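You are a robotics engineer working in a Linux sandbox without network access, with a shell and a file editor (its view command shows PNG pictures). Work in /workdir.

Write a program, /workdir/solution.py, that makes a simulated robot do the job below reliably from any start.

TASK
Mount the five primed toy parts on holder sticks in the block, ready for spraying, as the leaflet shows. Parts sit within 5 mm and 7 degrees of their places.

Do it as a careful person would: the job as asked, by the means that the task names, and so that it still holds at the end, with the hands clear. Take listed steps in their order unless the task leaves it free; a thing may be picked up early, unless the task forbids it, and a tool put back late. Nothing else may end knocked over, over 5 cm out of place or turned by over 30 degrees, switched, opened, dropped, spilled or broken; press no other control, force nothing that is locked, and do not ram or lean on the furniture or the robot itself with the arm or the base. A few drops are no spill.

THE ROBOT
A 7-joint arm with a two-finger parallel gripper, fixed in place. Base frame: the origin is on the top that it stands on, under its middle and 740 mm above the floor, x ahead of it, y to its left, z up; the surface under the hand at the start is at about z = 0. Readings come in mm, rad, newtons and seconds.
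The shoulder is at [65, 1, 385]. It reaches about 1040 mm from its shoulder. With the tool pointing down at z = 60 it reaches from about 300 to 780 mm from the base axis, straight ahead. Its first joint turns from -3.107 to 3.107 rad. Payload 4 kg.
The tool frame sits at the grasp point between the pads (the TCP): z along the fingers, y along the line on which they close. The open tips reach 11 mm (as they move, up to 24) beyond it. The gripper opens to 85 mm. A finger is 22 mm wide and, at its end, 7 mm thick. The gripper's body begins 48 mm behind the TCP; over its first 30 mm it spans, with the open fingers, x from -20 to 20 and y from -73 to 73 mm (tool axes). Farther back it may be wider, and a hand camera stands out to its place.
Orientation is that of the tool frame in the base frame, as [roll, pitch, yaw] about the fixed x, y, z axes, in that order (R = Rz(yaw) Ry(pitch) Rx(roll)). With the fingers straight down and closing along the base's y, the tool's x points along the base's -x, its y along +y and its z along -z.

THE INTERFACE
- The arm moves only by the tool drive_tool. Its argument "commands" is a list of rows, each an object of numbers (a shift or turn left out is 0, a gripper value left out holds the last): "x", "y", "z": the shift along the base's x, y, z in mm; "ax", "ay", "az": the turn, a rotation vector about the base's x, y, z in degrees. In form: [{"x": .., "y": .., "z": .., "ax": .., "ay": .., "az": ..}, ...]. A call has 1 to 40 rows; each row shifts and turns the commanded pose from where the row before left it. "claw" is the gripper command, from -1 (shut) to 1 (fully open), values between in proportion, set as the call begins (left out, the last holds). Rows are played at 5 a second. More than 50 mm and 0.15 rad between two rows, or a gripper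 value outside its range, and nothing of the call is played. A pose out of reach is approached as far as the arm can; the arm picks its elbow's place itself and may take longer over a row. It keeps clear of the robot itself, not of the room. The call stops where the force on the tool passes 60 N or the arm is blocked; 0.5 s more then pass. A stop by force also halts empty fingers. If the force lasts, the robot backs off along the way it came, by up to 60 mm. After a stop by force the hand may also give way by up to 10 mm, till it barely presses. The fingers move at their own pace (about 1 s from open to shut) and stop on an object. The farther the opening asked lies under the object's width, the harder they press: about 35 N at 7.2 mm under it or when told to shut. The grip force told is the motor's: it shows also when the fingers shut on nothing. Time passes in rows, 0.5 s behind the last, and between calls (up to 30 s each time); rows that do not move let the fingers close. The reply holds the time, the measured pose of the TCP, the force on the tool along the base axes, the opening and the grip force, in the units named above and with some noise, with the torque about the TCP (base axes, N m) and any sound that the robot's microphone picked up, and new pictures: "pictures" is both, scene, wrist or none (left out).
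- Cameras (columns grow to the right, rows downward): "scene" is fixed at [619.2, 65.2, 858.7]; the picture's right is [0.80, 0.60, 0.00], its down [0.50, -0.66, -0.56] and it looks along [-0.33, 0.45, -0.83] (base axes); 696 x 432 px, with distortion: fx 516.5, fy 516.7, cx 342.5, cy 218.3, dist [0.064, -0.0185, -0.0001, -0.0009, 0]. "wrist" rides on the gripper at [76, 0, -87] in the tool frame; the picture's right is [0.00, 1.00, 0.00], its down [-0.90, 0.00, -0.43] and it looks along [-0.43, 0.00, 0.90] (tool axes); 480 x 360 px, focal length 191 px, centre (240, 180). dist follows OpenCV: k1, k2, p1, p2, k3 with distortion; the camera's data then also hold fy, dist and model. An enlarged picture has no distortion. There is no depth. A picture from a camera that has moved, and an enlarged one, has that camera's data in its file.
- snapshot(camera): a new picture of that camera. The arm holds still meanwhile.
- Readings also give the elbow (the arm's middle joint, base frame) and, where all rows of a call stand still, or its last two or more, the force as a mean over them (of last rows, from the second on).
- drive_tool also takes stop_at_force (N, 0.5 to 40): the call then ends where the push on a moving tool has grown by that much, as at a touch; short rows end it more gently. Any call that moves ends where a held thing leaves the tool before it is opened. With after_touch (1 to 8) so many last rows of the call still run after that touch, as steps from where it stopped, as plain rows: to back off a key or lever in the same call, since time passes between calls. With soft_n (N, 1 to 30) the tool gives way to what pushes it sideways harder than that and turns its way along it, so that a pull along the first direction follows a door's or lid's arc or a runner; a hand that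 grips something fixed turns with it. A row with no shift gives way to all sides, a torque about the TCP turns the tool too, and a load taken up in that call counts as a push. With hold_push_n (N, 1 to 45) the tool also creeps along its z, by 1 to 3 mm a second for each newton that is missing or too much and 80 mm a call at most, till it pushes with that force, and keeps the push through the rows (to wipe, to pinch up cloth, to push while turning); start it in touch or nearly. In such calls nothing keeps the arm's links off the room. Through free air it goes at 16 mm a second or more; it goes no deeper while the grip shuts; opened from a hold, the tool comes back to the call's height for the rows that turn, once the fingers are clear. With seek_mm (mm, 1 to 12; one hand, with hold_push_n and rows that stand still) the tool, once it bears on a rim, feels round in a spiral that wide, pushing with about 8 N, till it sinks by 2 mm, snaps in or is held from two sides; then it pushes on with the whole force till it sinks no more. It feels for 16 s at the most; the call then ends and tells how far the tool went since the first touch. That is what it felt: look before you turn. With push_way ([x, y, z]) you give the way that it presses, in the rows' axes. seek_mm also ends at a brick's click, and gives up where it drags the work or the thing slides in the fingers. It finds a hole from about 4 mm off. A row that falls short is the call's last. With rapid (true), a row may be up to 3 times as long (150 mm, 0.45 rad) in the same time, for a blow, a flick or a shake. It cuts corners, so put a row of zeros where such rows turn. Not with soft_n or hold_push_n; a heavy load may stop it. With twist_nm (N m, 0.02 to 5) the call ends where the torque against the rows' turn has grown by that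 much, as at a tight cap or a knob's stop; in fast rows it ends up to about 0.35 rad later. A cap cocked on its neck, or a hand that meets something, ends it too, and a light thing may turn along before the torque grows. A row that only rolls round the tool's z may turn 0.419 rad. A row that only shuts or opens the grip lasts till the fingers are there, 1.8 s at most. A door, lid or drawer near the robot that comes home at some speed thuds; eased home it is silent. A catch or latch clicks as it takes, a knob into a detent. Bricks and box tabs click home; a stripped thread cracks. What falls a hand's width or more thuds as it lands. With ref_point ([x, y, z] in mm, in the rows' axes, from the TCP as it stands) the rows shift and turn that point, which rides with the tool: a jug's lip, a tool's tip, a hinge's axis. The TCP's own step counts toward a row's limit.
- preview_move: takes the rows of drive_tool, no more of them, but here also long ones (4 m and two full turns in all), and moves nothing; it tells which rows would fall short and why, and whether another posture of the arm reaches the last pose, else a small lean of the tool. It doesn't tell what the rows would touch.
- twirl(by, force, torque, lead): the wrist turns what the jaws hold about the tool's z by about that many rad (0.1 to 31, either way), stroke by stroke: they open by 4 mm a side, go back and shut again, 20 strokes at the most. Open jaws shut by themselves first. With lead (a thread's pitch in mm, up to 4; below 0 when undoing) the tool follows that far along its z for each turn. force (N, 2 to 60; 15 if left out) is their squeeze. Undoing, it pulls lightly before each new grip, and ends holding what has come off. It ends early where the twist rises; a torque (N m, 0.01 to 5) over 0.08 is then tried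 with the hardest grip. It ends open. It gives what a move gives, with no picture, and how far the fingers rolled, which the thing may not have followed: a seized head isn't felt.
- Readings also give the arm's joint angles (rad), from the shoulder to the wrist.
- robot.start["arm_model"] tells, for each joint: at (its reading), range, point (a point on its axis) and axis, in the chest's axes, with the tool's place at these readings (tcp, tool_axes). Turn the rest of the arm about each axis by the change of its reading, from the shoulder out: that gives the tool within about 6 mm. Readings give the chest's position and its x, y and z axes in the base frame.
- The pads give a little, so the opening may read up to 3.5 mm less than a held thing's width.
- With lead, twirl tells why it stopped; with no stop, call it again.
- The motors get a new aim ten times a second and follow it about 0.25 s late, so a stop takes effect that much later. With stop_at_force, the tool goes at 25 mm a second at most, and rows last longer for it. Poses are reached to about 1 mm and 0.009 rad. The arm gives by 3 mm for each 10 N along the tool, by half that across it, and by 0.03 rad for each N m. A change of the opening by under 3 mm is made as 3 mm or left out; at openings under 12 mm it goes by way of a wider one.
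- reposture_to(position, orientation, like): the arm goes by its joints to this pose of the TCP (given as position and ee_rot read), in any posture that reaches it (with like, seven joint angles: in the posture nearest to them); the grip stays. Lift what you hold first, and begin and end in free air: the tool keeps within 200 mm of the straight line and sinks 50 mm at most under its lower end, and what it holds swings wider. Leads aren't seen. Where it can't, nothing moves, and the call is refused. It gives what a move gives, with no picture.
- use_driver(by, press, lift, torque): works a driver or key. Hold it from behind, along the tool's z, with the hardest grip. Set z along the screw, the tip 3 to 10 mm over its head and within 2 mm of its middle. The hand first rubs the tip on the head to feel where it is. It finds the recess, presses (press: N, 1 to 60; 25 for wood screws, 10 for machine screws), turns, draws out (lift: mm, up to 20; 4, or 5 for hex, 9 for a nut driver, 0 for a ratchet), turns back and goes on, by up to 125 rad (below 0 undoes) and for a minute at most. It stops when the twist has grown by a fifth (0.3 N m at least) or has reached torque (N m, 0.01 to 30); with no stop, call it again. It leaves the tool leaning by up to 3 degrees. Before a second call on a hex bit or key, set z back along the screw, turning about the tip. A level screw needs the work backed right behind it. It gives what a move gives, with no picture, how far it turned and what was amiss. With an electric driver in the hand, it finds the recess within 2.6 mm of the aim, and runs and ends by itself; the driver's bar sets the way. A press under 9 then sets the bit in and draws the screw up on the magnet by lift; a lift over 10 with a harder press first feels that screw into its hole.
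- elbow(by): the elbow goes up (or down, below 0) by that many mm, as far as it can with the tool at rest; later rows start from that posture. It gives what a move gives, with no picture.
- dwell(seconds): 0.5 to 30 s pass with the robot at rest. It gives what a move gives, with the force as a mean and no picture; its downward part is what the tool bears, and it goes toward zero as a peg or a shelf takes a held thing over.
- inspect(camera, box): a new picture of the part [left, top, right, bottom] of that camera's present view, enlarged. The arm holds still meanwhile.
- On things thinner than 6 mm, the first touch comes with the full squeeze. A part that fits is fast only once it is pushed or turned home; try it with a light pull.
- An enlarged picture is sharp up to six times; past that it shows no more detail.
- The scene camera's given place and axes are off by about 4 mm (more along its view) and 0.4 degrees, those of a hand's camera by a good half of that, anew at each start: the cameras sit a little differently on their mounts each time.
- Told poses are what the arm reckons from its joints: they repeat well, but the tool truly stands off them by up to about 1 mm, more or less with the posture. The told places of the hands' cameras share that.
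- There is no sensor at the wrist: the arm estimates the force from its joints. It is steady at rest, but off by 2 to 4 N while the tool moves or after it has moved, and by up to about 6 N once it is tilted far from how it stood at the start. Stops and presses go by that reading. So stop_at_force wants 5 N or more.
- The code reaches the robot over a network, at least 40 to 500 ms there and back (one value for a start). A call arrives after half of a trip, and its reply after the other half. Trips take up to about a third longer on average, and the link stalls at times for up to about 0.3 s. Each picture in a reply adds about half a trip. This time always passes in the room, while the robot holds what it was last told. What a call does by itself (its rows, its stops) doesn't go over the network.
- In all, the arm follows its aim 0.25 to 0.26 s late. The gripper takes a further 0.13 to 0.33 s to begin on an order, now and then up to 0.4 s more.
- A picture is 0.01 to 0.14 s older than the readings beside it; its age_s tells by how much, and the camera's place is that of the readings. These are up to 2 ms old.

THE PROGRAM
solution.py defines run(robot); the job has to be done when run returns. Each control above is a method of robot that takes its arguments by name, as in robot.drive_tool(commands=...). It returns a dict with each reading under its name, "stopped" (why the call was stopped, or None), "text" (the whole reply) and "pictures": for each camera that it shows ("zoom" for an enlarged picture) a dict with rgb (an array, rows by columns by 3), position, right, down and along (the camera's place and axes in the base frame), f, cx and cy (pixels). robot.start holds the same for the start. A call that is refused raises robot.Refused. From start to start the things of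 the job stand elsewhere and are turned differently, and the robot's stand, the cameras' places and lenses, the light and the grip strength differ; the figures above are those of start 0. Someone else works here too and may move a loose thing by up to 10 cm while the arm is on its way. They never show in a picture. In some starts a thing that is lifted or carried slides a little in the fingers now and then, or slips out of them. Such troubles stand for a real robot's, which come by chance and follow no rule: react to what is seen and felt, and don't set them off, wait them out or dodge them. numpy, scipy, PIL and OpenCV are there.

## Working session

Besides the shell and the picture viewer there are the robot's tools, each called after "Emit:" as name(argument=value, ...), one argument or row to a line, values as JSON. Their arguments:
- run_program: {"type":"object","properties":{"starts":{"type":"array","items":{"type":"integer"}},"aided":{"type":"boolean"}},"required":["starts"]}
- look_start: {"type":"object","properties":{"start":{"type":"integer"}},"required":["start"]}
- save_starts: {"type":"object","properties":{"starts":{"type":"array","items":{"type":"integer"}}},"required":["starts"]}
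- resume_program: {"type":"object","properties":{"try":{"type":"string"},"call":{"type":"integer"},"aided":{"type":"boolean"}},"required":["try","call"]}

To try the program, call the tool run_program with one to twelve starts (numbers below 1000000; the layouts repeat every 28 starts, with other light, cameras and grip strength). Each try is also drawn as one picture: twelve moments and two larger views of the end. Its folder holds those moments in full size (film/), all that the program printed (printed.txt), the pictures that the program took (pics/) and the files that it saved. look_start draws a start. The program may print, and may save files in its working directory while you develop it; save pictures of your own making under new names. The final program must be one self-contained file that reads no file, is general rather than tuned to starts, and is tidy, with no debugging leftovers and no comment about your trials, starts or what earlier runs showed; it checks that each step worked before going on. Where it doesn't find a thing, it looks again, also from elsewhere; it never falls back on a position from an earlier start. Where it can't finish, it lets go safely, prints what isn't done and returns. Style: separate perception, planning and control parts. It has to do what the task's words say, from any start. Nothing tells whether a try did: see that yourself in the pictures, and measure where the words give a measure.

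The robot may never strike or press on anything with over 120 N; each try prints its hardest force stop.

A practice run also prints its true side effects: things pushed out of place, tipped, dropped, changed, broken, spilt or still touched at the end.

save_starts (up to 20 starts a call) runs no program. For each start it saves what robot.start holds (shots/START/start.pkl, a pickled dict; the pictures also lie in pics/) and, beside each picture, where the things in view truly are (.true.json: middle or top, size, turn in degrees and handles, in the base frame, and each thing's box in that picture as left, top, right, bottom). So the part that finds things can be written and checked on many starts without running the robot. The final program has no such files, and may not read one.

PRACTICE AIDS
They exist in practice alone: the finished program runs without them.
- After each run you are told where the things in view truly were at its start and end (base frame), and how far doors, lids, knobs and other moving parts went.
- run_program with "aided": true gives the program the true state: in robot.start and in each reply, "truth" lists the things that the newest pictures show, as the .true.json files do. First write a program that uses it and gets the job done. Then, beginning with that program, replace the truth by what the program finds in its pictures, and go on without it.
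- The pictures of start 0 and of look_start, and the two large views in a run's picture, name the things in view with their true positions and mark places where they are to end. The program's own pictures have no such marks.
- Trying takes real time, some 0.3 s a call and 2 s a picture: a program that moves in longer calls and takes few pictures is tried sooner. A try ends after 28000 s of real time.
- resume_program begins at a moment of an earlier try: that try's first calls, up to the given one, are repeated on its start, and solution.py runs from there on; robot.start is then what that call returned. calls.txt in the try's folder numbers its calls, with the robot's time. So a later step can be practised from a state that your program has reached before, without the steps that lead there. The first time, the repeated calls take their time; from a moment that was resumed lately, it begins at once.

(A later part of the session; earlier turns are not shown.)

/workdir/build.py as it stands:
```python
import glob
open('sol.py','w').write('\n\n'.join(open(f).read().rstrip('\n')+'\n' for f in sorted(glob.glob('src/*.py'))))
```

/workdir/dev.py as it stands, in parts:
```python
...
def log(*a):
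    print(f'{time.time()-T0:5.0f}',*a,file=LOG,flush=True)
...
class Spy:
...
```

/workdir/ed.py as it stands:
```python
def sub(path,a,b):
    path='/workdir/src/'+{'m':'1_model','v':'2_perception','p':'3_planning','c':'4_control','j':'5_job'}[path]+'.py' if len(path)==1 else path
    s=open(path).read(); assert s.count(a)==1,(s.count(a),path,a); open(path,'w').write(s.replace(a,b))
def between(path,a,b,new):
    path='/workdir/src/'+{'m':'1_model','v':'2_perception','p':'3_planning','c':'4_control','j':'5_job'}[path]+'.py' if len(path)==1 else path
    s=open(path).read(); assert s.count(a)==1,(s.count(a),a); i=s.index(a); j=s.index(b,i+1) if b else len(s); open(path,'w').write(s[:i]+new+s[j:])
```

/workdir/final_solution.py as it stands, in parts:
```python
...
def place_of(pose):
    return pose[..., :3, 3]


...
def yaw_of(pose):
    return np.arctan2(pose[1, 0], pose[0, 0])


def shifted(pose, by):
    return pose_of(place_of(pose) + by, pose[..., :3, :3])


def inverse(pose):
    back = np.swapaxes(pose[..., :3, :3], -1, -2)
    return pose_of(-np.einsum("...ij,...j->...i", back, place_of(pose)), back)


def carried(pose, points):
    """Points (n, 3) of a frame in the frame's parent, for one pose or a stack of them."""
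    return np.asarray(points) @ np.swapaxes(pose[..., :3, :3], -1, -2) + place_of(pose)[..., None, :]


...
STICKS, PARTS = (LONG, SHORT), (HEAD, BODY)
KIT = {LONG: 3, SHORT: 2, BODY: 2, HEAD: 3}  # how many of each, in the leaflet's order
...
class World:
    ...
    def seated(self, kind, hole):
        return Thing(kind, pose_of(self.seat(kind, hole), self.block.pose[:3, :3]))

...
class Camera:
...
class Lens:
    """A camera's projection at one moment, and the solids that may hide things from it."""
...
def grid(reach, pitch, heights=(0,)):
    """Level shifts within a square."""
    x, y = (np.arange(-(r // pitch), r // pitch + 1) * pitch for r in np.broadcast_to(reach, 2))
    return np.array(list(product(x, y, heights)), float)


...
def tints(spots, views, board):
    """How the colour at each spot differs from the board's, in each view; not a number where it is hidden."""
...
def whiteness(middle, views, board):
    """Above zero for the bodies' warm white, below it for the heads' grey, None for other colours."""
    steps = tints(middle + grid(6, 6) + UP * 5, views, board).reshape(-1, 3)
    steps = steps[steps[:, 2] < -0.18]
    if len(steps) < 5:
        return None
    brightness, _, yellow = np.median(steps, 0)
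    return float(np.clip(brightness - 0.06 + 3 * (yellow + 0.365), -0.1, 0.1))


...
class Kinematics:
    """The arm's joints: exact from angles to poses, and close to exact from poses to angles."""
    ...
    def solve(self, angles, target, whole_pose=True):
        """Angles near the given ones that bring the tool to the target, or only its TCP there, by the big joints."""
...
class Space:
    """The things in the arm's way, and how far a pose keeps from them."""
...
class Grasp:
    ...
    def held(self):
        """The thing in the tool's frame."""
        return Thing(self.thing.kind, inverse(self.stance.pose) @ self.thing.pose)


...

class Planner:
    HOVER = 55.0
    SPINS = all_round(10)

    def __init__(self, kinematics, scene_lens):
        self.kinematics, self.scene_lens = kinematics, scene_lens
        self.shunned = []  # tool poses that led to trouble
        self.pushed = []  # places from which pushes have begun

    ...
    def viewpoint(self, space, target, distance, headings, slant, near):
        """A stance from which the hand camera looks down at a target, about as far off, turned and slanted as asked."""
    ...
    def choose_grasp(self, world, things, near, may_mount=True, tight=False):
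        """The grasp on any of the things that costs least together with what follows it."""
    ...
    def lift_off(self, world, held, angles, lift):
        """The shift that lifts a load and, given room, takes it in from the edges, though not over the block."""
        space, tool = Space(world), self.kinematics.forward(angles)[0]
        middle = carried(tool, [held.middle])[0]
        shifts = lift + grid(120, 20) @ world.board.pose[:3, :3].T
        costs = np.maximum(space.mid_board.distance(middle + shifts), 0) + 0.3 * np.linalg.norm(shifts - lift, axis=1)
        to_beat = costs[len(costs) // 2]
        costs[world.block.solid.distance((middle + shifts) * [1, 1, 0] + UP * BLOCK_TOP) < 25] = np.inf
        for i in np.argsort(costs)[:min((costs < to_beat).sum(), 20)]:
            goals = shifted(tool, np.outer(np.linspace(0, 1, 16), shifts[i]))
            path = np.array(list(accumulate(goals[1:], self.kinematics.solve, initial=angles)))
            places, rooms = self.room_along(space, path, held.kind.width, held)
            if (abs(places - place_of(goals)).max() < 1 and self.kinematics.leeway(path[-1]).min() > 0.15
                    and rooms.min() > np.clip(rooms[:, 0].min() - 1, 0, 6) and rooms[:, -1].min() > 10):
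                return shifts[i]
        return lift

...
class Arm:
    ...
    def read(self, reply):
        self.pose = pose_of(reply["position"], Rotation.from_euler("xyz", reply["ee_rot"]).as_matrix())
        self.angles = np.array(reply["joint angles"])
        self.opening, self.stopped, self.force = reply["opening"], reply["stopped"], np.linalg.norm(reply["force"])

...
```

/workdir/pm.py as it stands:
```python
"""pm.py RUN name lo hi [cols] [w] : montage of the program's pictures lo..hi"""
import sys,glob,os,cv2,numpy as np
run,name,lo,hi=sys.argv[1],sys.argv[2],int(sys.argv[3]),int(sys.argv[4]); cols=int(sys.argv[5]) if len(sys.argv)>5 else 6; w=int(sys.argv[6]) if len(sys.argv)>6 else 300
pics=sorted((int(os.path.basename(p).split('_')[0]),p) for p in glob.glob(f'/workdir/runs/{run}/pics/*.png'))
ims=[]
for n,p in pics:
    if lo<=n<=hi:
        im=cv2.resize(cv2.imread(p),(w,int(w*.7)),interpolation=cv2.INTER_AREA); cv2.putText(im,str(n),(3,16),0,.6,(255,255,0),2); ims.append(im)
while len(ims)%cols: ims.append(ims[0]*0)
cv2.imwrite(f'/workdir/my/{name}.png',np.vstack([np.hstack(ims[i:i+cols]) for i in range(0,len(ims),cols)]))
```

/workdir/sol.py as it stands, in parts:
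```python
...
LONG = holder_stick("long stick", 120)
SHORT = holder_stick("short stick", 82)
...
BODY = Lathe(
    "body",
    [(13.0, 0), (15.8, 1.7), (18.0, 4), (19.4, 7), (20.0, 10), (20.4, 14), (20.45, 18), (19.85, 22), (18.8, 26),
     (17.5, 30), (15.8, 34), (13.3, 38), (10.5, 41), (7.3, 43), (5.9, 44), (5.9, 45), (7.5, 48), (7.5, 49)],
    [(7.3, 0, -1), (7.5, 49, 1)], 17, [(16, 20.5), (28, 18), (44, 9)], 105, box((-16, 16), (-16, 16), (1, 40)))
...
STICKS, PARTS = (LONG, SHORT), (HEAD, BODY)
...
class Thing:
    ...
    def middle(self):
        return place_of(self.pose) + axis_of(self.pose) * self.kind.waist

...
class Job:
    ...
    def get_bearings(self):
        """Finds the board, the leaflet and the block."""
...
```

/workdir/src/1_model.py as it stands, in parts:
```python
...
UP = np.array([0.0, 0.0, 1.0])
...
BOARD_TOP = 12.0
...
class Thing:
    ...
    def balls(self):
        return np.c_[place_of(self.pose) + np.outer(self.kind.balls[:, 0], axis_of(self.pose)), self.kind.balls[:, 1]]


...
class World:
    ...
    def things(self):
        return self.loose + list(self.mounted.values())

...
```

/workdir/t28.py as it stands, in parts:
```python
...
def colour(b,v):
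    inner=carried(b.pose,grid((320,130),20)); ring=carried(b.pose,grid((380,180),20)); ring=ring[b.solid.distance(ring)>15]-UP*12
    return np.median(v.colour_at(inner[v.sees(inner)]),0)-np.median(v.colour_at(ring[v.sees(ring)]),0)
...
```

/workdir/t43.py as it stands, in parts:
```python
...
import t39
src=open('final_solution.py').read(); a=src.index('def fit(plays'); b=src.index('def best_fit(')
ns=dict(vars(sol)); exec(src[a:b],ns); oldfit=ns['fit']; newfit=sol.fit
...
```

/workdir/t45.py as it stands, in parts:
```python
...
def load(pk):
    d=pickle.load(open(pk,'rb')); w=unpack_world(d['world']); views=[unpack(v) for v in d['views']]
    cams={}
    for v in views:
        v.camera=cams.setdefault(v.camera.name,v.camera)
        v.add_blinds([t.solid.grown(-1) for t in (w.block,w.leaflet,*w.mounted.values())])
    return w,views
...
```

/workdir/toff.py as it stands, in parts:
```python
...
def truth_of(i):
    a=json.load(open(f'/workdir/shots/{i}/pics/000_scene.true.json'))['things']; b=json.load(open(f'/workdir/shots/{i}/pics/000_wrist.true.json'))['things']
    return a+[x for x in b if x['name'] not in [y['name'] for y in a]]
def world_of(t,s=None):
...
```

View /workdir/my/f238.png

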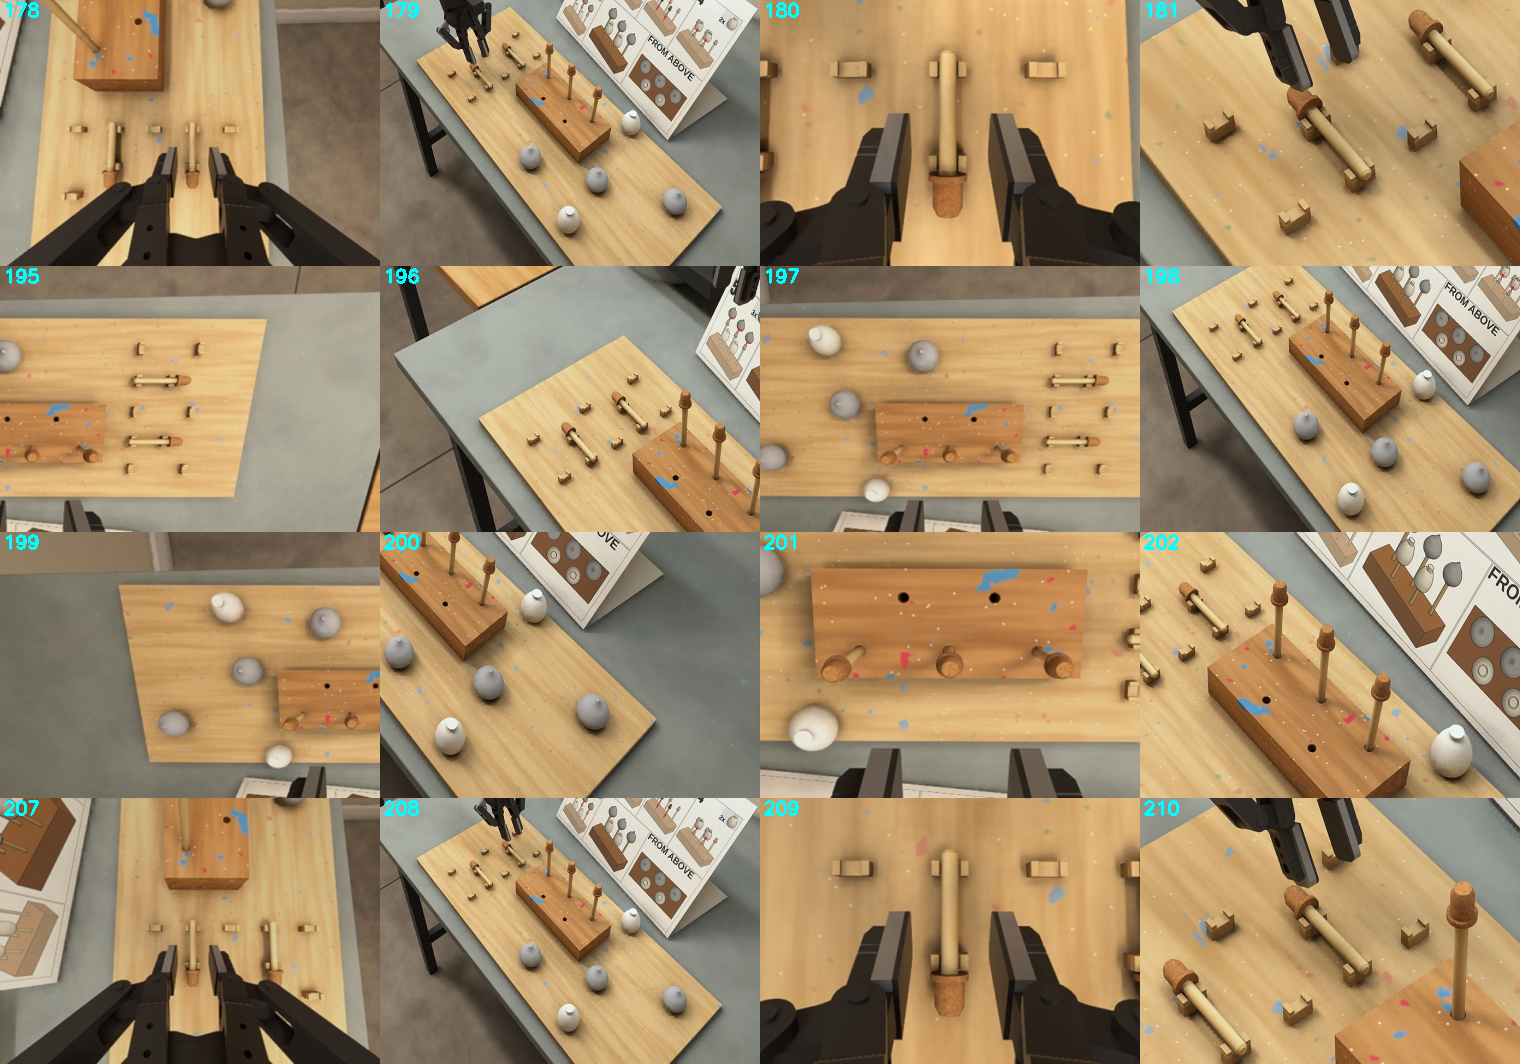

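```bash
cd /workdir && python3 - <<'E'
from ed import *
sub('v','''    """Above zero for the bodies' warm white, below it for the heads' grey, None for other colours."""
    steps = tints(middle + grid(6, 6) + UP * 5, views, board).reshape(-1, 3)
    steps = steps[steps[:, 2] < -0.18]
    if len(steps) < 5:
        return None
    brightness, _, yellow = np.median(steps, 0)
''','''    """Above zero for the bodies' warm white, below it for the heads' grey, None if any view sees another colour."""
    steps = tints(middle + grid(6, 6) + UP * 5, views, board)
    pale, coloured = steps[..., 2] < -0.18, steps[..., 2] >= -0.18
    if pale.sum() < 5 or coloured.mean(1).max() > 0.85:
        return None
    brightness, _, yellow = np.median(steps[pale], 0)
''')
sub('p','''        """The shift that lifts a load and, given room, takes it in from the edges, though not over the block."""
''','''        """The shift that lifts a load and, given room, takes it in from the edges, though not over other things."""
''')
sub('p','''        to_beat = costs[len(costs) // 2]
''','''        passed = (middle + shifts[:, None] * np.linspace(0.25, 1, 4)[:, None]) * [1, 1, 0] + UP * (BOARD_TOP + 18)
        for thing in world.loose:
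            gaps = np.linalg.norm(passed[..., None, :] - thing.balls()[:, :3], axis=-1) - thing.balls()[:, 3]
            costs += 1.5 * np.maximum(held.kind.width / 2 + 10 - gaps.min((1, 2)), 0)
        to_beat = costs[len(costs) // 2]
''')
E
python3 build.py; sed -n 150,192p src/1_model.py; cat toff.py | head -40
```

```text
    def __init__(self, name, profile, marks, waist, balls, lying_tilt, solid=None):
        self.name = name
        self.profile = np.array(profile, float)  # (radius, height), from the foot to the top
        self.marks = marks  # circles that show on an end face: (radius, height, the way the face looks)
        self.waist = waist  # the height at which it is gripped or rests when it lies
        self.balls = np.array(balls, float)  # (height, radius) of balls that cover it
        self.lying_tilt = np.radians(lying_tilt)
        self.length = self.profile[-1, 1]
        self.width = 2 * self.radius_at(waist)
        self.solid = solid  # a box that is about as good as the thing at hiding others
        self.unmarked = Lathe(name, profile, [], waist, balls, lying_tilt) if marks else self

    def radius_at(self, height):
        return np.interp(height, self.profile[:, 1], self.profile[:, 0], left=0, right=0)

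    def depth_under(self, axis):
        """How far the thing reaches below its frame when its axis points that way."""
        rise = axis[..., 2:]
        return (self.profile[:, 0] * np.sqrt(np.maximum(1 - rise ** 2, 0)) - self.profile[:, 1] * rise).max(-1)


def holder_stick(name, length):
    rod = length - 20
    profile = [(2.3, 0), (4, 2), (4, rod), (9, rod), (9, rod + 3), (7, rod + 3), (7, rod + 15), (4.7, length)]
    balls = [(h, 4.3) for h in np.arange(3, rod, 4)] + [(rod + 2, 9.2), (rod + 8, 7.5), (rod + 14, 7.5)]
    cork = box((-8, 8), (-8, 8), (rod, length))
    return Lathe(name, profile, [(4.7, length, 1)], rod - 25, balls, 90 - np.degrees(5 / rod), cork)


LONG = holder_stick("long stick", 120)
SHORT = holder_stick("short stick", 82)
HEAD = Lathe(
    "head",
    [(12.5, 0), (15.0, 1.3), (17.2, 3), (19.1, 5), (20.3, 7), (21.2, 9), (21.9, 11), (22.3, 13), (22.5, 16), (21.8, 19),
     (20.5, 22), (19.0, 25), (17.0, 28), (14.3, 31), (11.8, 33), (9.4, 35), (7.2, 37), (4.6, 40), (2.1, 44)],
    [(7.3, 0, -1), (2.1, 44, 1)], 16, [(18, 22.5), (36, 9)], 112, box((-18, 18), (-18, 18), (1, 33)))
BODY = Lathe(
    "body",
    [(13.0, 0), (15.8, 1.7), (18.0, 4), (19.4, 7), (20.0, 10), (20.4, 14), (20.45, 18), (19.85, 22), (18.8, 26),
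     (17.5, 30), (15.8, 34), (13.3, 38), (10.5, 41), (7.3, 43), (5.9, 44), (5.9, 45), (7.5, 48), (7.5, 49)],
    [(7.3, 0, -1), (7.5, 49, 1)], 17, [(16, 20.5), (28, 18), (44, 9)], 105, box((-16, 16), (-16, 16), (1, 40)))
BALL = Lathe("ball", [(21.5 * np.sin(a), 21.5 - 21.5 * np.cos(a)) for a in np.linspace(0.1, 3.04, 14)], [], 21.5, [], 0)
STICKS, PARTS = (LONG, SHORT), (HEAD, BODY)
import json,pickle,time,sys,numpy as np
from sol import *
np.set_printoptions(precision=2,suppress=True,linewidth=170)
NAMES={'long holder stick':LONG,'short holder stick':SHORT,'primed toy head':HEAD,'primed toy body':BODY}
def truth_of(i):
    a=json.load(open(f'/workdir/shots/{i}/pics/000_scene.true.json'))['things']; b=json.load(open(f'/workdir/shots/{i}/pics/000_wrist.true.json'))['things']
    return a+[x for x in b if x['name'] not in [y['name'] for y in a]]
def world_of(t,s=None):
    g=lambda n:[x for x in t if n in x['name']]
    L=sorted(g('long'),key=lambda x:0); ya=np.radians(L[0]['yaw']-90); d=np.array([np.cos(ya),np.sin(ya),0])
    c=np.mean([x['centre'] for x in L],0)+210*d; c[2]=12
    w=World(Thing(BOARD,pose_of(c,yawed(ya))))
    w.rack=np.eye(4)
    b=g('block')[0]; w.block=Thing(BLOCK,pose_of(np.add(b['centre'],[0,0,20]),yawed(np.radians(b['yaw']))))
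    if g('leaflet'):
        l=g('leaflet')[0]; R=yawed(np.radians(l['yaw'])); w.leaflet=Thing(LEAFLET,pose_of(np.array(l['centre'])*[1,1,0]-R[:,1]*96.5,R))
    elif s:
        w.leaflet=find_leaflet([View(s['pictures']['scene'],Camera('scene'))],w.board)
    for x in t:
        k=NAMES.get(x['name'])
        if k in STICKS:
            w.loose.append(Thing(k,pose_of(np.array(x['centre'])+d*k.length/2,aligning(UP,-d))))
        elif k:
            ax=UP if not x['tilt'] else yawed(np.radians(x['yaw']))@turn([0,np.radians(x['tilt']),0])@UP
            w.loose.append(Thing(k,pose_of(np.array(x['centre'])-ax*k.length/2,aligning(UP,ax))))
    return w
RT=[]; SHOW=False; WAY=False; WAYS=[]
def simulate(i,w=None,dump=True):
    s=pickle.load(open(f'/workdir/shots/{i}/start.pkl','rb')); K=Kinematics(s); P=Planner(K,Lens(s['pictures']['scene'],Camera('scene'))); w=w or world_of(truth_of(i),s); q=np.array(s['joint angles'])
    t0=time.time(); out=[]
    q=P.viewpoint(Space(w),w.board.middle,450,yaw_of(w.board.pose)+np.array([0,np.pi]),0,q).angles
    def route(tag,*a):
        t1=time.time(); r=P.route(w,*a); RT.append(time.time()-t1)
        if not r:
            out.append(tag)
            if dump: print(tag,i,a[0],a[1],P.room_along(Space(w),np.array(a[:2]),a[2],a[3] if len(a)>3 else None))
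        return r
    for trip in range(16):
        at={t.kind for t in w.loose}; kind=next((k for k in KIT if k in at and w.free_holes(k)),None)
        if not kind: break
```

```bash
cd /workdir && python3 - <<'E'
from ed import *
between('p','        passed = (middle + shifts','        to_beat = costs[','''        passed = middle[:2] + shifts[:, None, :2] * np.linspace(0.25, 1, 4)[:, None]
        for part in [thing for thing in world.loose if thing.kind in PARTS]:
            costs += 1.5 * np.maximum(55 - np.linalg.norm(passed - part.middle[:2], axis=-1).min(1), 0)
''')
sub('p','though not over other things."""','though not over parts or block."""')
E
python3 build.py; grep -n -A22 "def lift_off" sol.py; sed -n 40,80p toff.py
```

```text
1628:    def lift_off(self, world, held, angles, lift):
1629-        """The shift that lifts a load and, given room, takes it in from the edges, though not over parts or block."""
1630-        space, tool = Space(world), self.kinematics.forward(angles)[0]
1631-        middle = carried(tool, [held.middle])[0]
1632-        shifts = lift + grid(120, 20) @ world.board.pose[:3, :3].T
1633-        costs = np.maximum(space.mid_board.distance(middle + shifts), 0) + 0.3 * np.linalg.norm(shifts - lift, axis=1)
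1634-        passed = middle[:2] + shifts[:, None, :2] * np.linspace(0.25, 1, 4)[:, None]
1635-        for part in [thing for thing in world.loose if thing.kind in PARTS]:
1636-            costs += 1.5 * np.maximum(55 - np.linalg.norm(passed - part.middle[:2], axis=-1).min(1), 0)
1637-        to_beat = costs[len(costs) // 2]
1638-        costs[world.block.solid.distance((middle + shifts) * [1, 1, 0] + UP * BLOCK_TOP) < 25] = np.inf
1639-        for i in np.argsort(costs)[:min((costs < to_beat).sum(), 20)]:
1640-            goals = shifted(tool, np.outer(np.linspace(0, 1, 16), shifts[i]))
1641-            path = np.array(list(accumulate(goals[1:], self.kinematics.solve, initial=angles)))
1642-            places, rooms = self.room_along(space, path, held.kind.width, held)
1643-            if (abs(places - place_of(goals)).max() < 1 and self.kinematics.leeway(path[-1]).min() > 0.15
1644-                    and rooms.min() > np.clip(rooms[:, 0].min() - 1, 0, 6) and rooms[:, -1].min() > 10):
1645-                return shifts[i]
1646-        return lift
1647-
1648-    def way_out(self, space, pose, angles, kind):
1649-        """How far to open the hand round a thing, and where to draw it straight back to."""
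1650-        back, options = -axis_of(pose), []
        if not kind: break
        g=P.choose_grasp(w,[t for t in w.loose if t.kind is kind],q)
        if not g:
            out.append(f'{kind.name[0].upper()}-NOGRASP'); w.loose.remove(next(t for t in w.loose if t.kind is kind)); continue
        route('NOR1',q,g.stance.angles,open_width(kind))
        w.loose.remove(g.thing); held=g.held
        q0=K.solve(g.stance.angles,shifted(g.stance.pose,UP*12)); lift=place_of(g.stance.hover)-place_of(g.stance.pose)-UP*2
        sh=P.lift_off(w,held,q0,lift); q1=K.solve(q0,shifted(g.stance.pose,UP*12+sh))
        yy=lambda p:carried(inverse(w.board.pose),[p])[0][1]
        out.append(f'y{yy(g.thing.middle):.0f}>{yy(g.thing.middle+sh):.0f}')
        hole,st=P.delivery(w,held,q1,True)
        r=route('NOR2',q1,st.angles,kind.width,held)
        if r:
            pts=np.concatenate([np.linspace(a,b,12) for a,b in zip([q1]+r,r)]); pp=place_of(K.forward(pts)[0]); out.append(f'<{len(r)},{max(abs(yy(p)) for p in pp):.0f},{pp[:,2].max():.0f}>')
        out.append(f"{kind.name[0].upper()}{hole if hole is not None else 'SET'}:{g.stance.cost:.1f}+{st.cost:.1f}({degrees_between(axis_of(g.stance.pose),-UP):.0f}/{degrees_between(axis_of(st.pose),-UP):.0f})")
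        q=st.angles
        if SHOW:
            t1=time.time(); sh=P.showing(w,held,q); out.append('NOSHOW' if not sh else f'[{sh.cost:.1f}]')
            if sh: route('NOR3',q,sh.angles,kind.width,held)
        if hole is None: w.loose.append(Thing(kind,st.pose@held.pose))
        else: w.mounted[kind,hole]=Thing(kind,pose_of(w.seat(kind,hole)))
        if WAY:
            qs=K.solve(st.angles,st.pose); op,cl=P.way_out(Space(w),st.pose,qs,kind); d=place_of(cl)-place_of(st.pose)
            path=shifted(st.pose,np.outer(np.linspace(0,1,20),d)); tips,rm=Space(w).hand_room(path,op)
            WAYS.append(f"{kind.name[0]}{degrees_between(axis_of(st.pose),-UP):.0f}:o{op:.0f},a{degrees_between(unit(d),UP):.0f},l{np.linalg.norm(d):.0f},r{rm.min():.1f}/{rm[-1]:.0f}")
    print(i,f'{time.time()-t0:.0f}s',' '.join(WAYS if WAY else out),flush=True); WAYS.clear()
if __name__=='__main__':
  for i in map(int,sys.argv[1:]): simulate(i)
```

```bash
cd /workdir && cat > t46.py <<'E'
"""Lift-offs of the parts, old against new: where they end and how near they pass other parts."""
from toff import *
import sol
src=open('final_solution.py').read(); ns={'__name__':'sol'}; exec(src[src.index('class Planner'):src.index('# =====',src.index('class Planner'))],vars(sol).copy() if 0 else ns.update(vars(sol)) or ns)
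old=ns['Planner'].lift_off
for i in map(int,sys.argv[1:]):
    s=pickle.load(open(f'/workdir/shots/{i}/start.pkl','rb')); K=Kinematics(s); P=Planner(K,Lens(s['pictures']['scene'],Camera('scene'))); w=world_of(truth_of(i),s)
    q=P.viewpoint(Space(w),w.board.middle,450,yaw_of(w.board.pose)+np.array([0,np.pi]),0,np.array(s['joint angles'])).angles
    w.loose=[t for t in w.loose if t.kind in PARTS]; out=[]
    for k in STICKS:
        for h in range(KIT[k]): w.mounted[k,h]=w.seated(k,h)
    yy=lambda p:carried(inverse(w.board.pose),[p])[0][:2].round()
    for t in list(w.loose):
        g=P.choose_grasp(w,[t],q)
        if not g: continue
        w.loose.remove(t); q0=K.solve(g.stance.angles,shifted(g.stance.pose,UP*12)); lift=place_of(g.stance.hover)-place_of(g.stance.pose)
        r=[]
        for f in (old,Planner.lift_off):
            sh=f(P,w,g.held,q0,lift); near=min(np.linalg.norm((t.middle+sh*a-o.middle)[:2]) for o in w.loose for a in np.linspace(.2,1,9)); r.append(f'{yy(t.middle+sh)} {near:.0f}')
        if r[0]!=r[1]: out.append(f'{yy(t.middle)} old {r[0]} new {r[1]}')
        w.loose.append(t)
    print(i,' | '.join(out),flush=True)
E
(python3 t46.py 248 $(seq 0 2 26) > a0.txt 2>&1 & python3 t46.py $(seq 1 2 27) > a1.txt 2>&1; wait); cat a0.txt a1.txt | cut -c1-220
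```

```text
248 [ 108. -134.] old [108. -34.] 19 new [168. -34.] 59
0 
2 
4 
6 [ 237. -156.] old [237. -36.] 52 new [257. -36.] 53
8 [  39. -126.] old [119. -26.] 45 new [ 99. -46.] 69
10 [143. 140.] old [143.  40.] 22 new [183.  40.] 56
12 
14 [ 175. -107.] old [175. -27.] 24 new [215. -27.] 59
16 [264. 113.] old [244.  33.] 51 new [224.  33.] 55
18 [ 61. 134.] old [61. 34.] 46 new [41. 34.] 61 | [220. -75.] old [220. -35.] 50 new [200. -35.] 67 | [249.  95.] old [249.  35.] 38 new [209.  35.] 61
20 
22 [225. 136.] old [225.  36.] 21 new [165.  36.] 60
24 [ 108. -134.] old [108. -34.] 19 new [168. -34.] 59
26 
1 [129. -80.] old [129. -40.] 54 new [109. -40.] 69
3 
5 [ 308. -124.] old [248. -24.] 24 new [268. -44.] 48
7 
9 [252.  89.] old [252.  29.] 30 new [212.  29.] 61
11 [219. -76.] old [219. -36.] 40 new [239. -36.] 54 | [223. 114.] old [223.  34.] 47 new [243.  34.] 60
13 [ 335. -105.] old [255. -25.] 45 new [275. -45.] 61 | [338. -21.] old [258. -21.] 47 new [258.  19.] 62
15 [ 322. -118.] old [262. -38.] 41 new [242. -38.] 52
17 [113. 134.] old [113. 134.] 61 new [ 93. 114.] 63
19 
21 
23 
25 
27 [224.  80.] old [224.  40.] 53 new [244.  40.] 71
```

```bash
cd /workdir; cat > solution.py <<'E'
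import sys; sys.path.insert(0,'/workdir')
import dev, pickle, time
from dev import *
def run(robot):
    dev.LOG=open('log.txt','w')
    def say(*a): dev.log('PRINT',*a); print(*a)
    sol.print=say
    spy=Spy(robot); now=spy.start; spy.start=pickle.load(open('/workdir/shots/248/start.pkl','rb')); j=Job(spy); j.arm.read(now)
    j.get_bearings()
    j.tried_seats={(LONG,0),(LONG,1),(LONG,2),(SHORT,0),(SHORT,1),(BODY,0),(BODY,1)}
    j.run()
E
```

```text
(no output)
```

Emit:
resume_program(
  try="060_start248",
  call=284,
)

```text
start 248: the program ran to its end; ended at 888 s after 264 calls; force stops 0; side effects: none; picture: runs/064_start248/film.png
truly, at the start (base frame, mm): stick block middle [304.0, 493.0, 32.0], turned 74.0 degrees; long holder stick middle [487.0, 302.0, 25.0], turned 180.0 degrees; long holder stick middle [391.0, 302.0, 25.0], turned 180.0 degrees; long holder stick middle [295.0, 302.0, 25.0], turned 180.0 degrees; short holder stick middle [439.0, 321.0, 25.0], turned 180.0 degrees; short holder stick middle [343.0, 321.0, 25.0], turned 180.0 degrees; primed toy head middle [442.0, 601.0, 34.0], turned 130.0 degrees; primed toy head middle [300.0, 660.0, 34.0], turned -11.0 degrees; primed toy head middle [246.0, 748.0, 34.0], turned -3.0 degrees; primed toy body middle [525.0, 620.0, 37.0], turned -180.0 degrees; primed toy body middle [479.0, 496.0, 37.0], turned 17.0 degrees
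truly, at the end (base frame, mm): stick block middle [303.0, 491.0, 32.0], turned 75.0 degrees; long holder stick middle [280.0, 496.0, 87.0], turned -120.0 degrees; long holder stick middle [299.0, 564.0, 87.0], turned -114.0 degrees; long holder stick middle [285.0, 461.0, 59.0], turned 38.0 degrees; short holder stick middle [315.0, 451.0, 68.0], turned -30.0 degrees; short holder stick middle [333.0, 520.0, 68.0], turned -45.0 degrees; primed toy head middle [298.0, 564.0, 152.0], turned 166.0 degrees; primed toy head middle [300.0, 660.0, 34.0], turned -11.0 degrees; primed toy head middle [279.0, 495.0, 152.0], turned -43.0 degrees; primed toy body middle [315.0, 451.0, 117.0], turned -167.0 degrees; primed toy body middle [333.0, 519.0, 117.0], turned 67.0 degrees; work board middle [387.0, 512.0, 12.0], turned 90.0 degrees; spraying stand leaflet middle [67.0, 560.0, 133.0], turned 78.0 degrees
Not all things are in sight.
Not all things are in sight.
Not mounted: 1 x long stick, 1 x head
```

```bash
cd /workdir && cp sol.py solution.py; grep -vE "travel|joint|follow|book|identify_part" runs/064_start248/log.txt | cut -c1-250 | head -90
```

```text
    1 get_bearings
    6     find_board board@[388.8 508.9   9.1]t0.1m0.61s0.8  o001_find_board
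    7    #3 REFUSED reposture_to it found no way there; nothing moved
   11    #5 REFUSED reposture_to it found no way there; nothing moved
   14    #8 REFUSED reposture_to it found no way there; nothing moved
   14    #9 REFUSED reposture_to it found no way there; nothing moved
   36     find_leaflet leafl@[163.5 538.9   0.5]t0.6m0.53s1.9  o002_find_leaflet
   37     find_block block@[305.7 493.5  52. ]t0.0m0.21s2.0  o003_find_block
   67 survey
   69    #28 drive_tool t495 [283.8, 450.5, 238.9] open 39.2 F [0.6, 1.1, -0.6]  heard: thud
   77   board [0.1 0.1 0. ] 0.70 o009_stock.pkl
   79     caught body@[311.2 453.3 117.8]t14.9m0.11s2.0 off [-4.4  0.2  8.8] per view [[0.25, 1.0], [-0.04, 1.0]] 1.4s o012_caught
  103   stock ['head@[441.7 600.4  27.8]t0.0m0.71s5.0', 'head@[299.4 659.6  27.9]t0.0m0.68s5.0', 'head@[245.2 747.9  27.9]t0.0m0.53s4.6', 'body@[291.4 444.   67.4]t46.6m0.62s1.9'] [('body', 1), ('short', 0), ('long ', 2), ('long ', 1), ('long ', 0), 
  103 fetch body@[291.4 444.   67.4]t46.6m0.62s1.9 open 53.875 due True held [-15.  -3.  11.] [0.89 0.19 0.43]
  106    #44 drive_tool t530 [330.6, 511.7, 360.8] open 54.0 F [2.0, 0.5, -0.4]  
  123    #53 drive_tool t550 [276.9, 434.2, 127.4] open 21.5 F [0.3, -0.2, -2.1]  
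  148 NUDGE [312. 403.  82.] [-0.    0.42 -0.91] [-9. 16.  0.]
  148 survey
  149    #63 drive_tool t568 [305.3, 416.2, 136.8] open 25.9 F [0.8, -0.9, -1.5]  
  157   board [-0.2  0.   0. ] 0.73 o024_stock.pkl
  160     caught body@[305.3 460.3 115.5]t50.7m0.03s1.7 off [-9.1  9.1  6.5] per view [[0.08, 0.73], [-0.01, 1.0]] 1.5s o027_caught
  163     caught long @[271.  431.9 119.9]t10.6m0.04s1.2 off [ 8.   3.3 17.9] per view [[0.14, 0.3], [-0.0, 0.87]] 2.8s o032_caught
  190   stock ['head@[441.4 600.2  27.5]t0.1m0.67s4.0', 'head@[299.3 659.5  27.8]t0.6m0.64s4.0', 'head@[245.  747.8  27.7]t0.4m0.53s3.6', 'body@[280.8 450.3  69. ]t0.0m0.51s2.9'] [('short', 1), ('body', 1), ('short', 0), ('long ', 2), ('long ', 1)] o
  196   board [ 0.3 -0.1  0. ] 0.74 o042_stock.pkl
  199     caught body@[311.3 454.3 119.9]t18.3m0.03s2.0 off [-3.4  3.2 10.9] per view [[0.1, 1.0], [-0.04, 1.0]] 1.4s o045_caught
  202     caught long @[260.2 426.  119.5]t4.6m0.06s1.7 off [-2.9 -2.5 17.5] per view [[0.09, 0.89], [0.03, 0.82]] 2.9s o050_caught
  211     stick [303. 363.  23.] long @[266.6 367.9  26.8]t90.4m0.15s2.5 short@[268.1 377.3  19. ]t85.4m0.41s0.3 bonus -0.21
  234     at_block ['long @[269.2 565.9  51.1]t142.5m0.23s1.0', 'long @[300.8 608.   42.3]t71.9m0.18s1.7', 'long @[270.8 594.8  46. ]t129.1m0.16s1.4'] o055_at_block
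  234   stock ['head@[442.  600.3  28.3]t0.7m0.57s5.0', 'head@[299.6 659.4  28.2]t0.7m0.55s5.0', 'head@[245.5 747.4  27.8]t1.3m0.39s3.5', 'body@[281.5 450.2  69.2]t1.0m0.45s2.9'] [('short', 1), ('body', 1), ('short', 0), ('long ', 2), ('long ', 1)] o
  245   board [-0.7  0.   0. ] 0.72 o057_stock.pkl
  248     caught body@[317.5 459.7 117.3]t39.1m0.06s2.0 off [3.9 8.6 8.3] per view [[0.06, 1.0], [0.07, 1.0]] 1.4s o060_caught
  251     caught long @[274.4 436.2 118.3]t11.4m0.04s1.7 off [12.4  7.6 16.3] per view [[0.09, 0.91], [-0.01, 0.83]] 2.8s o065_caught
  273     at_block ['long @[245.1 364.   19.8]t108.7m0.23s1.0', 'long @[246.  557.8  27.8]t69.3m0.17s1.2', 'long @[354.8 438.4  49.8]t63.0m0.16s2.0'] o070_at_block
  274   stock ['head@[441.3 600.4  27.6]t0.3m0.65s4.0', 'head@[298.9 659.6  27.7]t0.3m0.66s4.0', 'head@[244.6 747.8  27.7]t0.5m0.47s3.6', 'body@[280.8 450.4  69.2]t0.8m0.54s3.7'] [('short', 1), ('body', 1), ('short', 0), ('long ', 2), ('long ', 1)] o
  289   board [1. 0. 0.] 0.63 o072_stock.pkl
  292     caught body@[312.1 453.  110. ]t8.5m0.09s2.0 off [-2.7  1.8  1. ] per view [[0.1, 1.0], [0.08, 1.0]] 1.5s o075_caught
  295     caught long @[267.7 436.  117.1]t8.1m0.06s1.8 off [ 4.4  7.4 15.1] per view [[0.12, 0.89], [-0.01, 0.86]] 2.9s o080_caught
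  305     stick [350. 406.  23.] long @[350.1 448.4  22.5]t90.1m0.29s2.8 short@[350.9 448.3  23. ]t87.9m0.22s2.7 bonus 0.21
  329     at_block ['long @[253.5 540.7  58.8]t151.3m0.18s1.5', 'long @[366.4 585.   61.4]t87.8m0.14s1.9', 'long @[306.4 382.9  59.7]t92.7m0.11s2.0'] o085_at_block
  330   stock ['head@[442.4 600.7  28.6]t0.5m0.58s4.0', 'head@[299.9 659.5  28.2]t0.5m0.61s4.0', 'head@[245.9 748.1  28.5]t0.5m0.46s2.5', 'body@[281.5 450.7  69.7]t0.7m0.57s3.1'] [('short', 1), ('body', 1), ('short', 0), ('long ', 2), ('long ', 1)] o
  330 PRINT Not all things are in sight.
  330 fetch body@[281.5 450.7  69.7]t0.7m0.57s3.1 open 53.875 due True held [ 6.  0. 28.] [-0.35 -0.   -0.94]
  338    #113 drive_tool t712 [258.5, 511.7, 341.0] open 54.0 F [0.4, 1.0, -0.7]  
  350    #125 drive_tool t726 [278.0, 447.8, 80.6] open 40.0 F [1.6, 0.4, 0.2]  
  363     find_held body@[281.7 450.9 154.6]t0.3m0.60s1.3 moved [-0.7  0.7 -0.3] 0.4deg per view [[0.52, 0.55], [0.66, 0.7]] o089_find_held
  363 mount 0 
  368    #132 REFUSED reposture_to it found no way there; nothing moved
  377     find_held body@[314.1 451.5 163.5]t0.1m0.57s1.2 moved [0.1 0.5 0.2] 0.1deg per view [[0.45, 0.54], [0.68, 0.63]] o090_find_held
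  383     find_held body@[315.7 452.4 136.2]t0.4m0.61s1.2 moved [-0.2 -0.7  0.4] 0.4deg per view [[0.56, 0.55], [0.64, 0.65]] o092_find_held
  390   push True foot-seat [-0.  -0.2 -0.7] F [1.7, 0.0, 1.4]
  394     find_held body@[315.5 451.8 109.7]t0.4m0.67s1.2 moved [ 0.1 -0.2  0.2] 0.0deg per view [[0.66, 0.55], [0.68, 0.64]] o094_find_held
  399    #147 drive_tool t754 [316.3, 446.8, 120.9] open 64.4 F [1.6, -0.1, 1.4]  
  402 fetch head@[442.4 600.7  28.6]t0.5m0.58s4.0 open 58.0 due True held [ 6.  0. 27.] [-0.35 -0.   -0.94]
  403    #151 drive_tool t758 [316.1, 435.9, 179.7] open 58.5 F [0.0, 1.4, -1.3]  
  413    #163 drive_tool t771 [443.4, 596.5, 39.8] open 43.7 F [-0.3, 0.0, 1.6]  
  419     find_held head@[420.9 600.4  96.8]t4.5m0.68s1.1 moved [-0.5 -0.2  1.7] 4.7deg per view [[0.6, 0.68], [0.81, 0.45]] o098_find_held
  419 mount 2 
  427     find_held head@[300.7 566.8 199.2]t8.3m0.58s0.9 moved [-0.1 -0.1  2. ] 8.4deg per view [[0.52, 0.62], [0.72, 0.26]] o099_find_held
  432     find_held head@[299.8 565.  171.8]t0.1m0.52s0.9 moved [ 0.6 -0.5  0.1] 0.1deg per view [[0.44, 0.62], [0.71, 0.26]] o101_find_held
  440    #180 drive_tool t789 [304.3, 566.9, 173.0] open 42.9 F [-1.2, 0.1, 9.7]  
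  440   push False foot-seat [ 0.3  2.5 17.4] F [-1.2, 0.1, 9.7]
  447     find_held head@[299.1 563.5 169. ]t0.7m0.54s0.9 moved [ 0.3 -0.3  0.1] 0.5deg per view [[0.46, 0.63], [0.7, 0.29]] o103_find_held
  452    #186 drive_tool t796 [305.8, 566.4, 173.0] open 42.9 F [-1.4, 1.6, 11.6]  
  452   push False foot-seat [ 1.4  2.2 17. ] F [-1.4, 1.6, 11.6]
  459     find_held head@[299.8 564.1 170.2]t0.2m0.59s0.9 moved [ 0.2 -0.2  0.5] 0.2deg per view [[0.52, 0.62], [0.73, 0.29]] o105_find_held
  467   push True foot-seat [-0.9  1.6  5.1] F [-1.5, -0.2, 6.8]
  469     find_held head@[299.1 566.2 152.9]t0.9m0.61s0.9 moved [ 0.6 -0.5  0.7] 0.9deg per view [[0.51, 0.6], [0.84, 0.27]] o107_find_held
  475    #196 drive_tool t807 [303.3, 565.4, 161.0] open 68.5 F [-0.4, 0.4, 0.0]  
  478 fetch head@[245.9 748.1  28.5]t0.5m0.46s2.5 open 58.0 due True held [-8. -0. 27.] [ 0.5   0.01 -0.87]
  479    #200 drive_tool t810 [308.3, 563.9, 186.3] open 58.5 F [0.2, 0.2, -1.8]  
  496    #213 drive_tool t834 [249.2, 742.8, 41.0] open 44.8 F [-1.1, -0.5, 0.8]  
  503     find_held head@[346.4 747.6  96.2]t0.6m0.53s1.1 moved [-0.9  0.  -0.1] 0.6deg per view [[0.49, 0.82], [0.64, 0.26]] o111_find_held
  503 mount 1 
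  513     find_held head@[281.3 497.4 201.5]t0.8m0.61s1.5 moved [-0.6 -0.3 -0.1] 1.0deg per view [[0.49, 0.82], [0.76, 0.71]] o112_find_held
  519     find_held head@[282.4 498.2 173.2]t0.5m0.57s1.5 moved [-0.1  0.1  1.2] 0.3deg per view [[0.47, 0.85], [0.7, 0.69]] o114_find_held
  526    #230 drive_tool t856 [283.4, 493.9, 175.5] open 44.4 F [0.1, 0.8, 9.3]  
  526   push False foot-seat [ 2.1  3.2 16.2] F [0.1, 0.8, 9.3]
  532     find_held head@[282.8 497.5 172.9]t0.4m0.55s1.6 moved [-0.3  0.5  0.7] 0.4deg per view [[0.47, 0.84], [0.64, 0.73]] o116_find_held
  539    #237 drive_tool t864 [283.1, 495.1, 175.3] open 44.4 F [0.4, -1.7, 9.8]  
  539   push False foot-seat [ 2.3  5.2 16.2] F [0.4, -1.7, 9.8]
  545     find_held head@[283.4 498.  172.4]t0.5m0.61s1.5 moved [-0.2  0.4  0.9] 0.8deg per view [[0.5, 0.82], [0.74, 0.71]] o118_find_held
  554   push True foot-seat [ 0.1  0.4 -0. ] F [-0.4, 0.0, 0.2]
  556     find_held head@[281.4 496.3 147.1]t0.2m0.64s1.5 moved [-0.2 -0.   0.7] 0.2deg per view [[0.52, 0.79], [0.78, 0.72]] o120_find_held
  560    #249 drive_tool t876 [281.0, 490.3, 158.8] open 68.1 F [-0.3, 0.2, 0.4]  
  562 survey
  563    #253 drive_tool t879 [278.9, 474.5, 184.5] open 68.1 F [0.7, 0.5, -1.1]  
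  571   board [-0.8  0.1  0. ] 0.72 o122_stock.pkl
  575     caught long @[258.3 427.4 116.2]t3.7m0.05s1.2 off [-4.8 -1.2 14.3] per view [[0.04, 0.64], [0.06, 0.61]] 2.5s o128_caught
  576   stock ['head@[299.  659.5  27.6]t0.4m0.63s4.0'] [('short', 1), ('short', 0), ('long ', 2), ('long ', 1), ('head', 2), ('body', 1), ('head', 1), ('body', 0)] o130_found
  576 PRINT Not all things are in sight.
```

View /workdir/runs/064_start248/film.png

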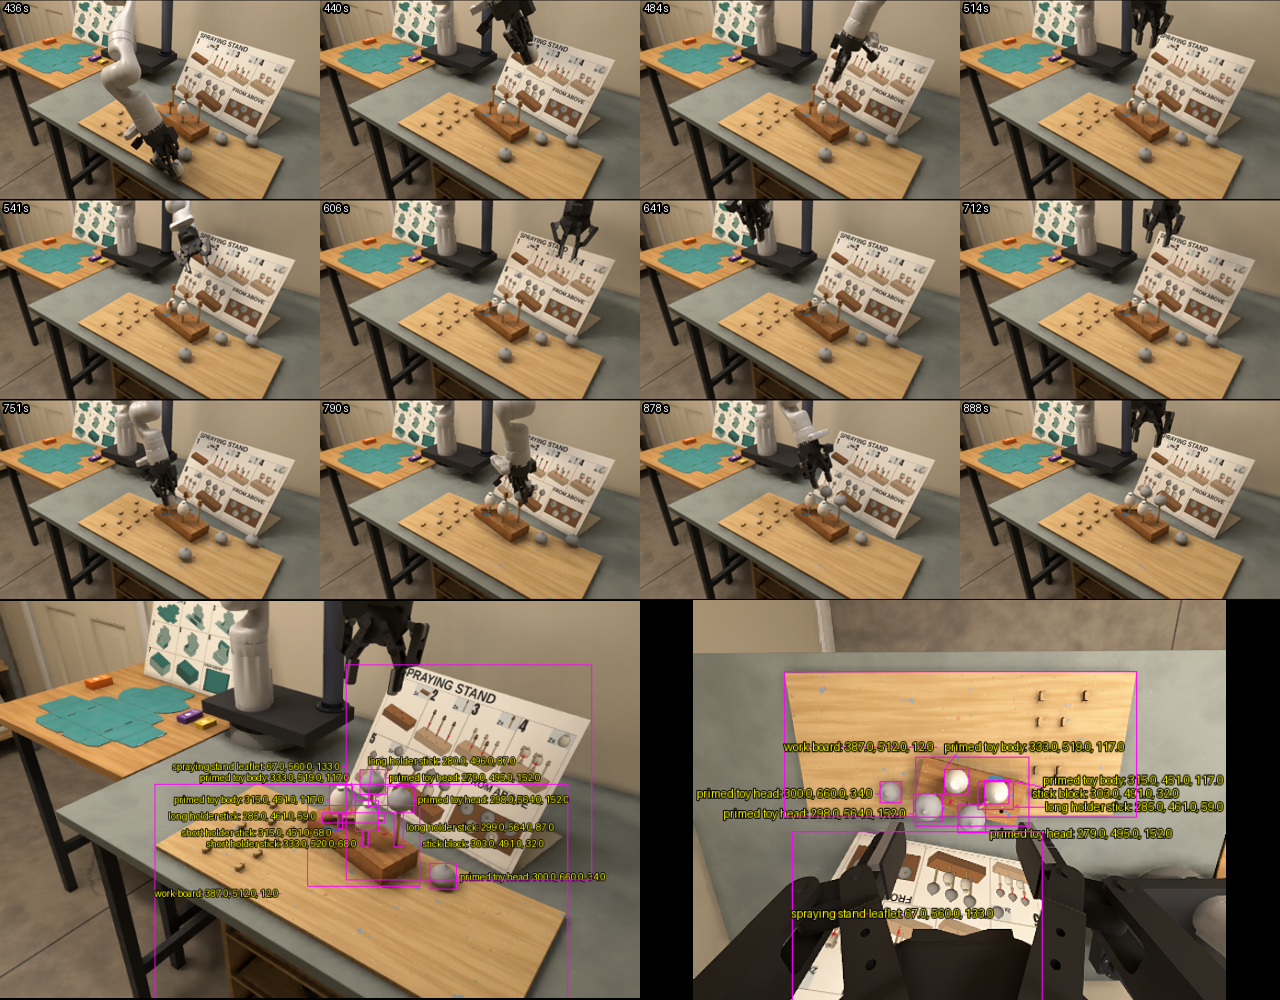

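```bash
cd /workdir && sed -n '/fetch body@\[291/,/o024_stock/p' runs/064_start248/log.txt | cut -c1-220; ls runs/064_start248 | sed -n 1,60p | tr '\n' ' '; sed -n 44,64p runs/064_start248/calls.txt | tr '\n' ';'; ls runs/064_start248/pics | grep png | sort -n | sed -n 20,52p | tr '\n' ' '
```

```text
  103 fetch body@[291.4 444.   67.4]t46.6m0.62s1.9 open 53.875 due True held [-15.  -3.  11.] [0.89 0.19 0.43]
  106    #44 drive_tool t530 [330.6, 511.7, 360.8] open 54.0 F [2.0, 0.5, -0.4]  
  114   travel cost 5.3 tilt 70 [ 1.64  1.25 -0.    2.33 -0.94 -1.47 -0.37]
  116     follow body@[290.1 443.2  65.8]t46.5m0.41s0.7 moved [-1.3 -0.7 -1.6] 0.3deg per view [[0.23, 0.57], [0.34, 0.88]] o022_follow
  117     identify_part body@[291.2 444.3  69.4]t0.0m0.65s1.4  o023_identify_part
  123    #53 drive_tool t550 [276.9, 434.2, 127.4] open 21.5 F [0.3, -0.2, -2.1]  
  136   travel cost 11.4 tilt 25 [ 0.81  0.68 -0.02  2.11 -1.49  0.28 -0.43]
  148 NUDGE [312. 403.  82.] [-0.    0.42 -0.91] [-9. 16.  0.]
  148 survey
  149    #63 drive_tool t568 [305.3, 416.2, 136.8] open 25.9 F [0.8, -0.9, -1.5]  
  155   travel cost 0.6 tilt 12 [ 1.21  0.62  0.03  1.16  0.19  1.29 -1.23]
  157   board [-0.2  0.   0. ] 0.73 o024_stock.pkl
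calls.txt film film.png log.txt o001_find_board.jpg o002_find_leaflet.jpg o002_find_leaflet.pkl o003_find_block.jpg o003_find_block.pkl o004_joint.jpg o005_joint.jpg o006_joint.jpg o007_joint.jpg o008_joint.jpg o009_stock.pkl o010_follow.jpg o011_follow.jpg o012_caught.jpg o013_follow.jpg o014_follow.jpg o015_follow.jpg o016_follow.jpg o017_identify_part.jpg o018_identify_part.jpg o019_identify_part.jpg o020_identify_part.jpg o021_found.jpg o022_follow.jpg o023_identify_part.jpg o024_stock.pkl o025_follow.jpg o026_follow.jpg o027_caught.jpg o028_follow.jpg o029_follow.jpg o030_follow.jpg o031_follow.jpg o032_caught.jpg o033_follow.jpg o034_follow.jpg o035_follow.jpg o036_follow.jpg o037_identify_part.jpg o038_identify_part.jpg o039_identify_part.jpg o040_identify_part.jpg o041_found.jpg o042_stock.pkl o043_follow.jpg o044_follow.jpg o045_caught.jpg o046_follow.jpg o047_follow.jpg o048_follow.jpg o049_follow.jpg o050_caught.jpg o051_follow.jpg o052_follow.jpg o053_follow.jpg o054_follow.jpg 44 131.2 s drive_tool;45 132.2 s drive_tool;46 133.2 s drive_tool;47 134.2 s drive_tool;48 135.6 s drive_tool;49 137.0 s drive_tool;50 138.4 s drive_tool;51 138.5 s inspect;52 138.7 s inspect;53 145.1 s reposture_to;54 148.0 s reposture_to;55 150.1 s reposture_to;56 150.2 s snapshot;57 150.3 s inspect;58 150.6 s snapshot;59 150.8 s inspect;60 153.0 s drive_tool;61 153.1 s inspect;62 153.3 s inspect;63 154.7 s drive_tool;64 155.7 s drive_tool;364_zoom.png 365_zoom.png 372_wrist.png 373_zoom.png 374_zoom.png 375_zoom.png 380_wrist.png 381_zoom.png 391_zoom.png 392_zoom.png 393_zoom.png 394_zoom.png 395_zoom.png 396_zoom.png 397_zoom.png 398_zoom.png 399_zoom.png 400_zoom.png 401_zoom.png 402_zoom.png 405_zoom.png 406_zoom.png 407_zoom.png 408_zoom.png 409_zoom.png 410_zoom.png 411_zoom.png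 412_zoom.png 413_zoom.png 414_zoom.png 417_zoom.png 418_zoom.png 419_zoom.png 
```

```bash
cd /workdir && python3 pm.py 064_start248 f064 362 398 4 380; tail -n +330 runs/064_start248/calls.txt | sed -n 1,22p | tr '\n' ';'
```

```text
330 544.2 s inspect;331 544.4 s inspect;332 544.6 s inspect;333 549.8 s drive_tool;334 551.8 s reposture_to;335 556.4 s reposture_to;336 558.4 s reposture_to;337 558.5 s snapshot;338 558.6 s inspect;339 561.8 s drive_tool;340 564.6 s drive_tool;341 565.6 s drive_tool;342 567.0 s drive_tool;343 568.2 s drive_tool;344 572.3 s reposture_to;345 574.3 s reposture_to;346 578.7 s reposture_to;347 578.8 s inspect;348 579.0 s inspect;349 579.1 s inspect;350 579.3 s inspect;351 579.4 s inspect;
```

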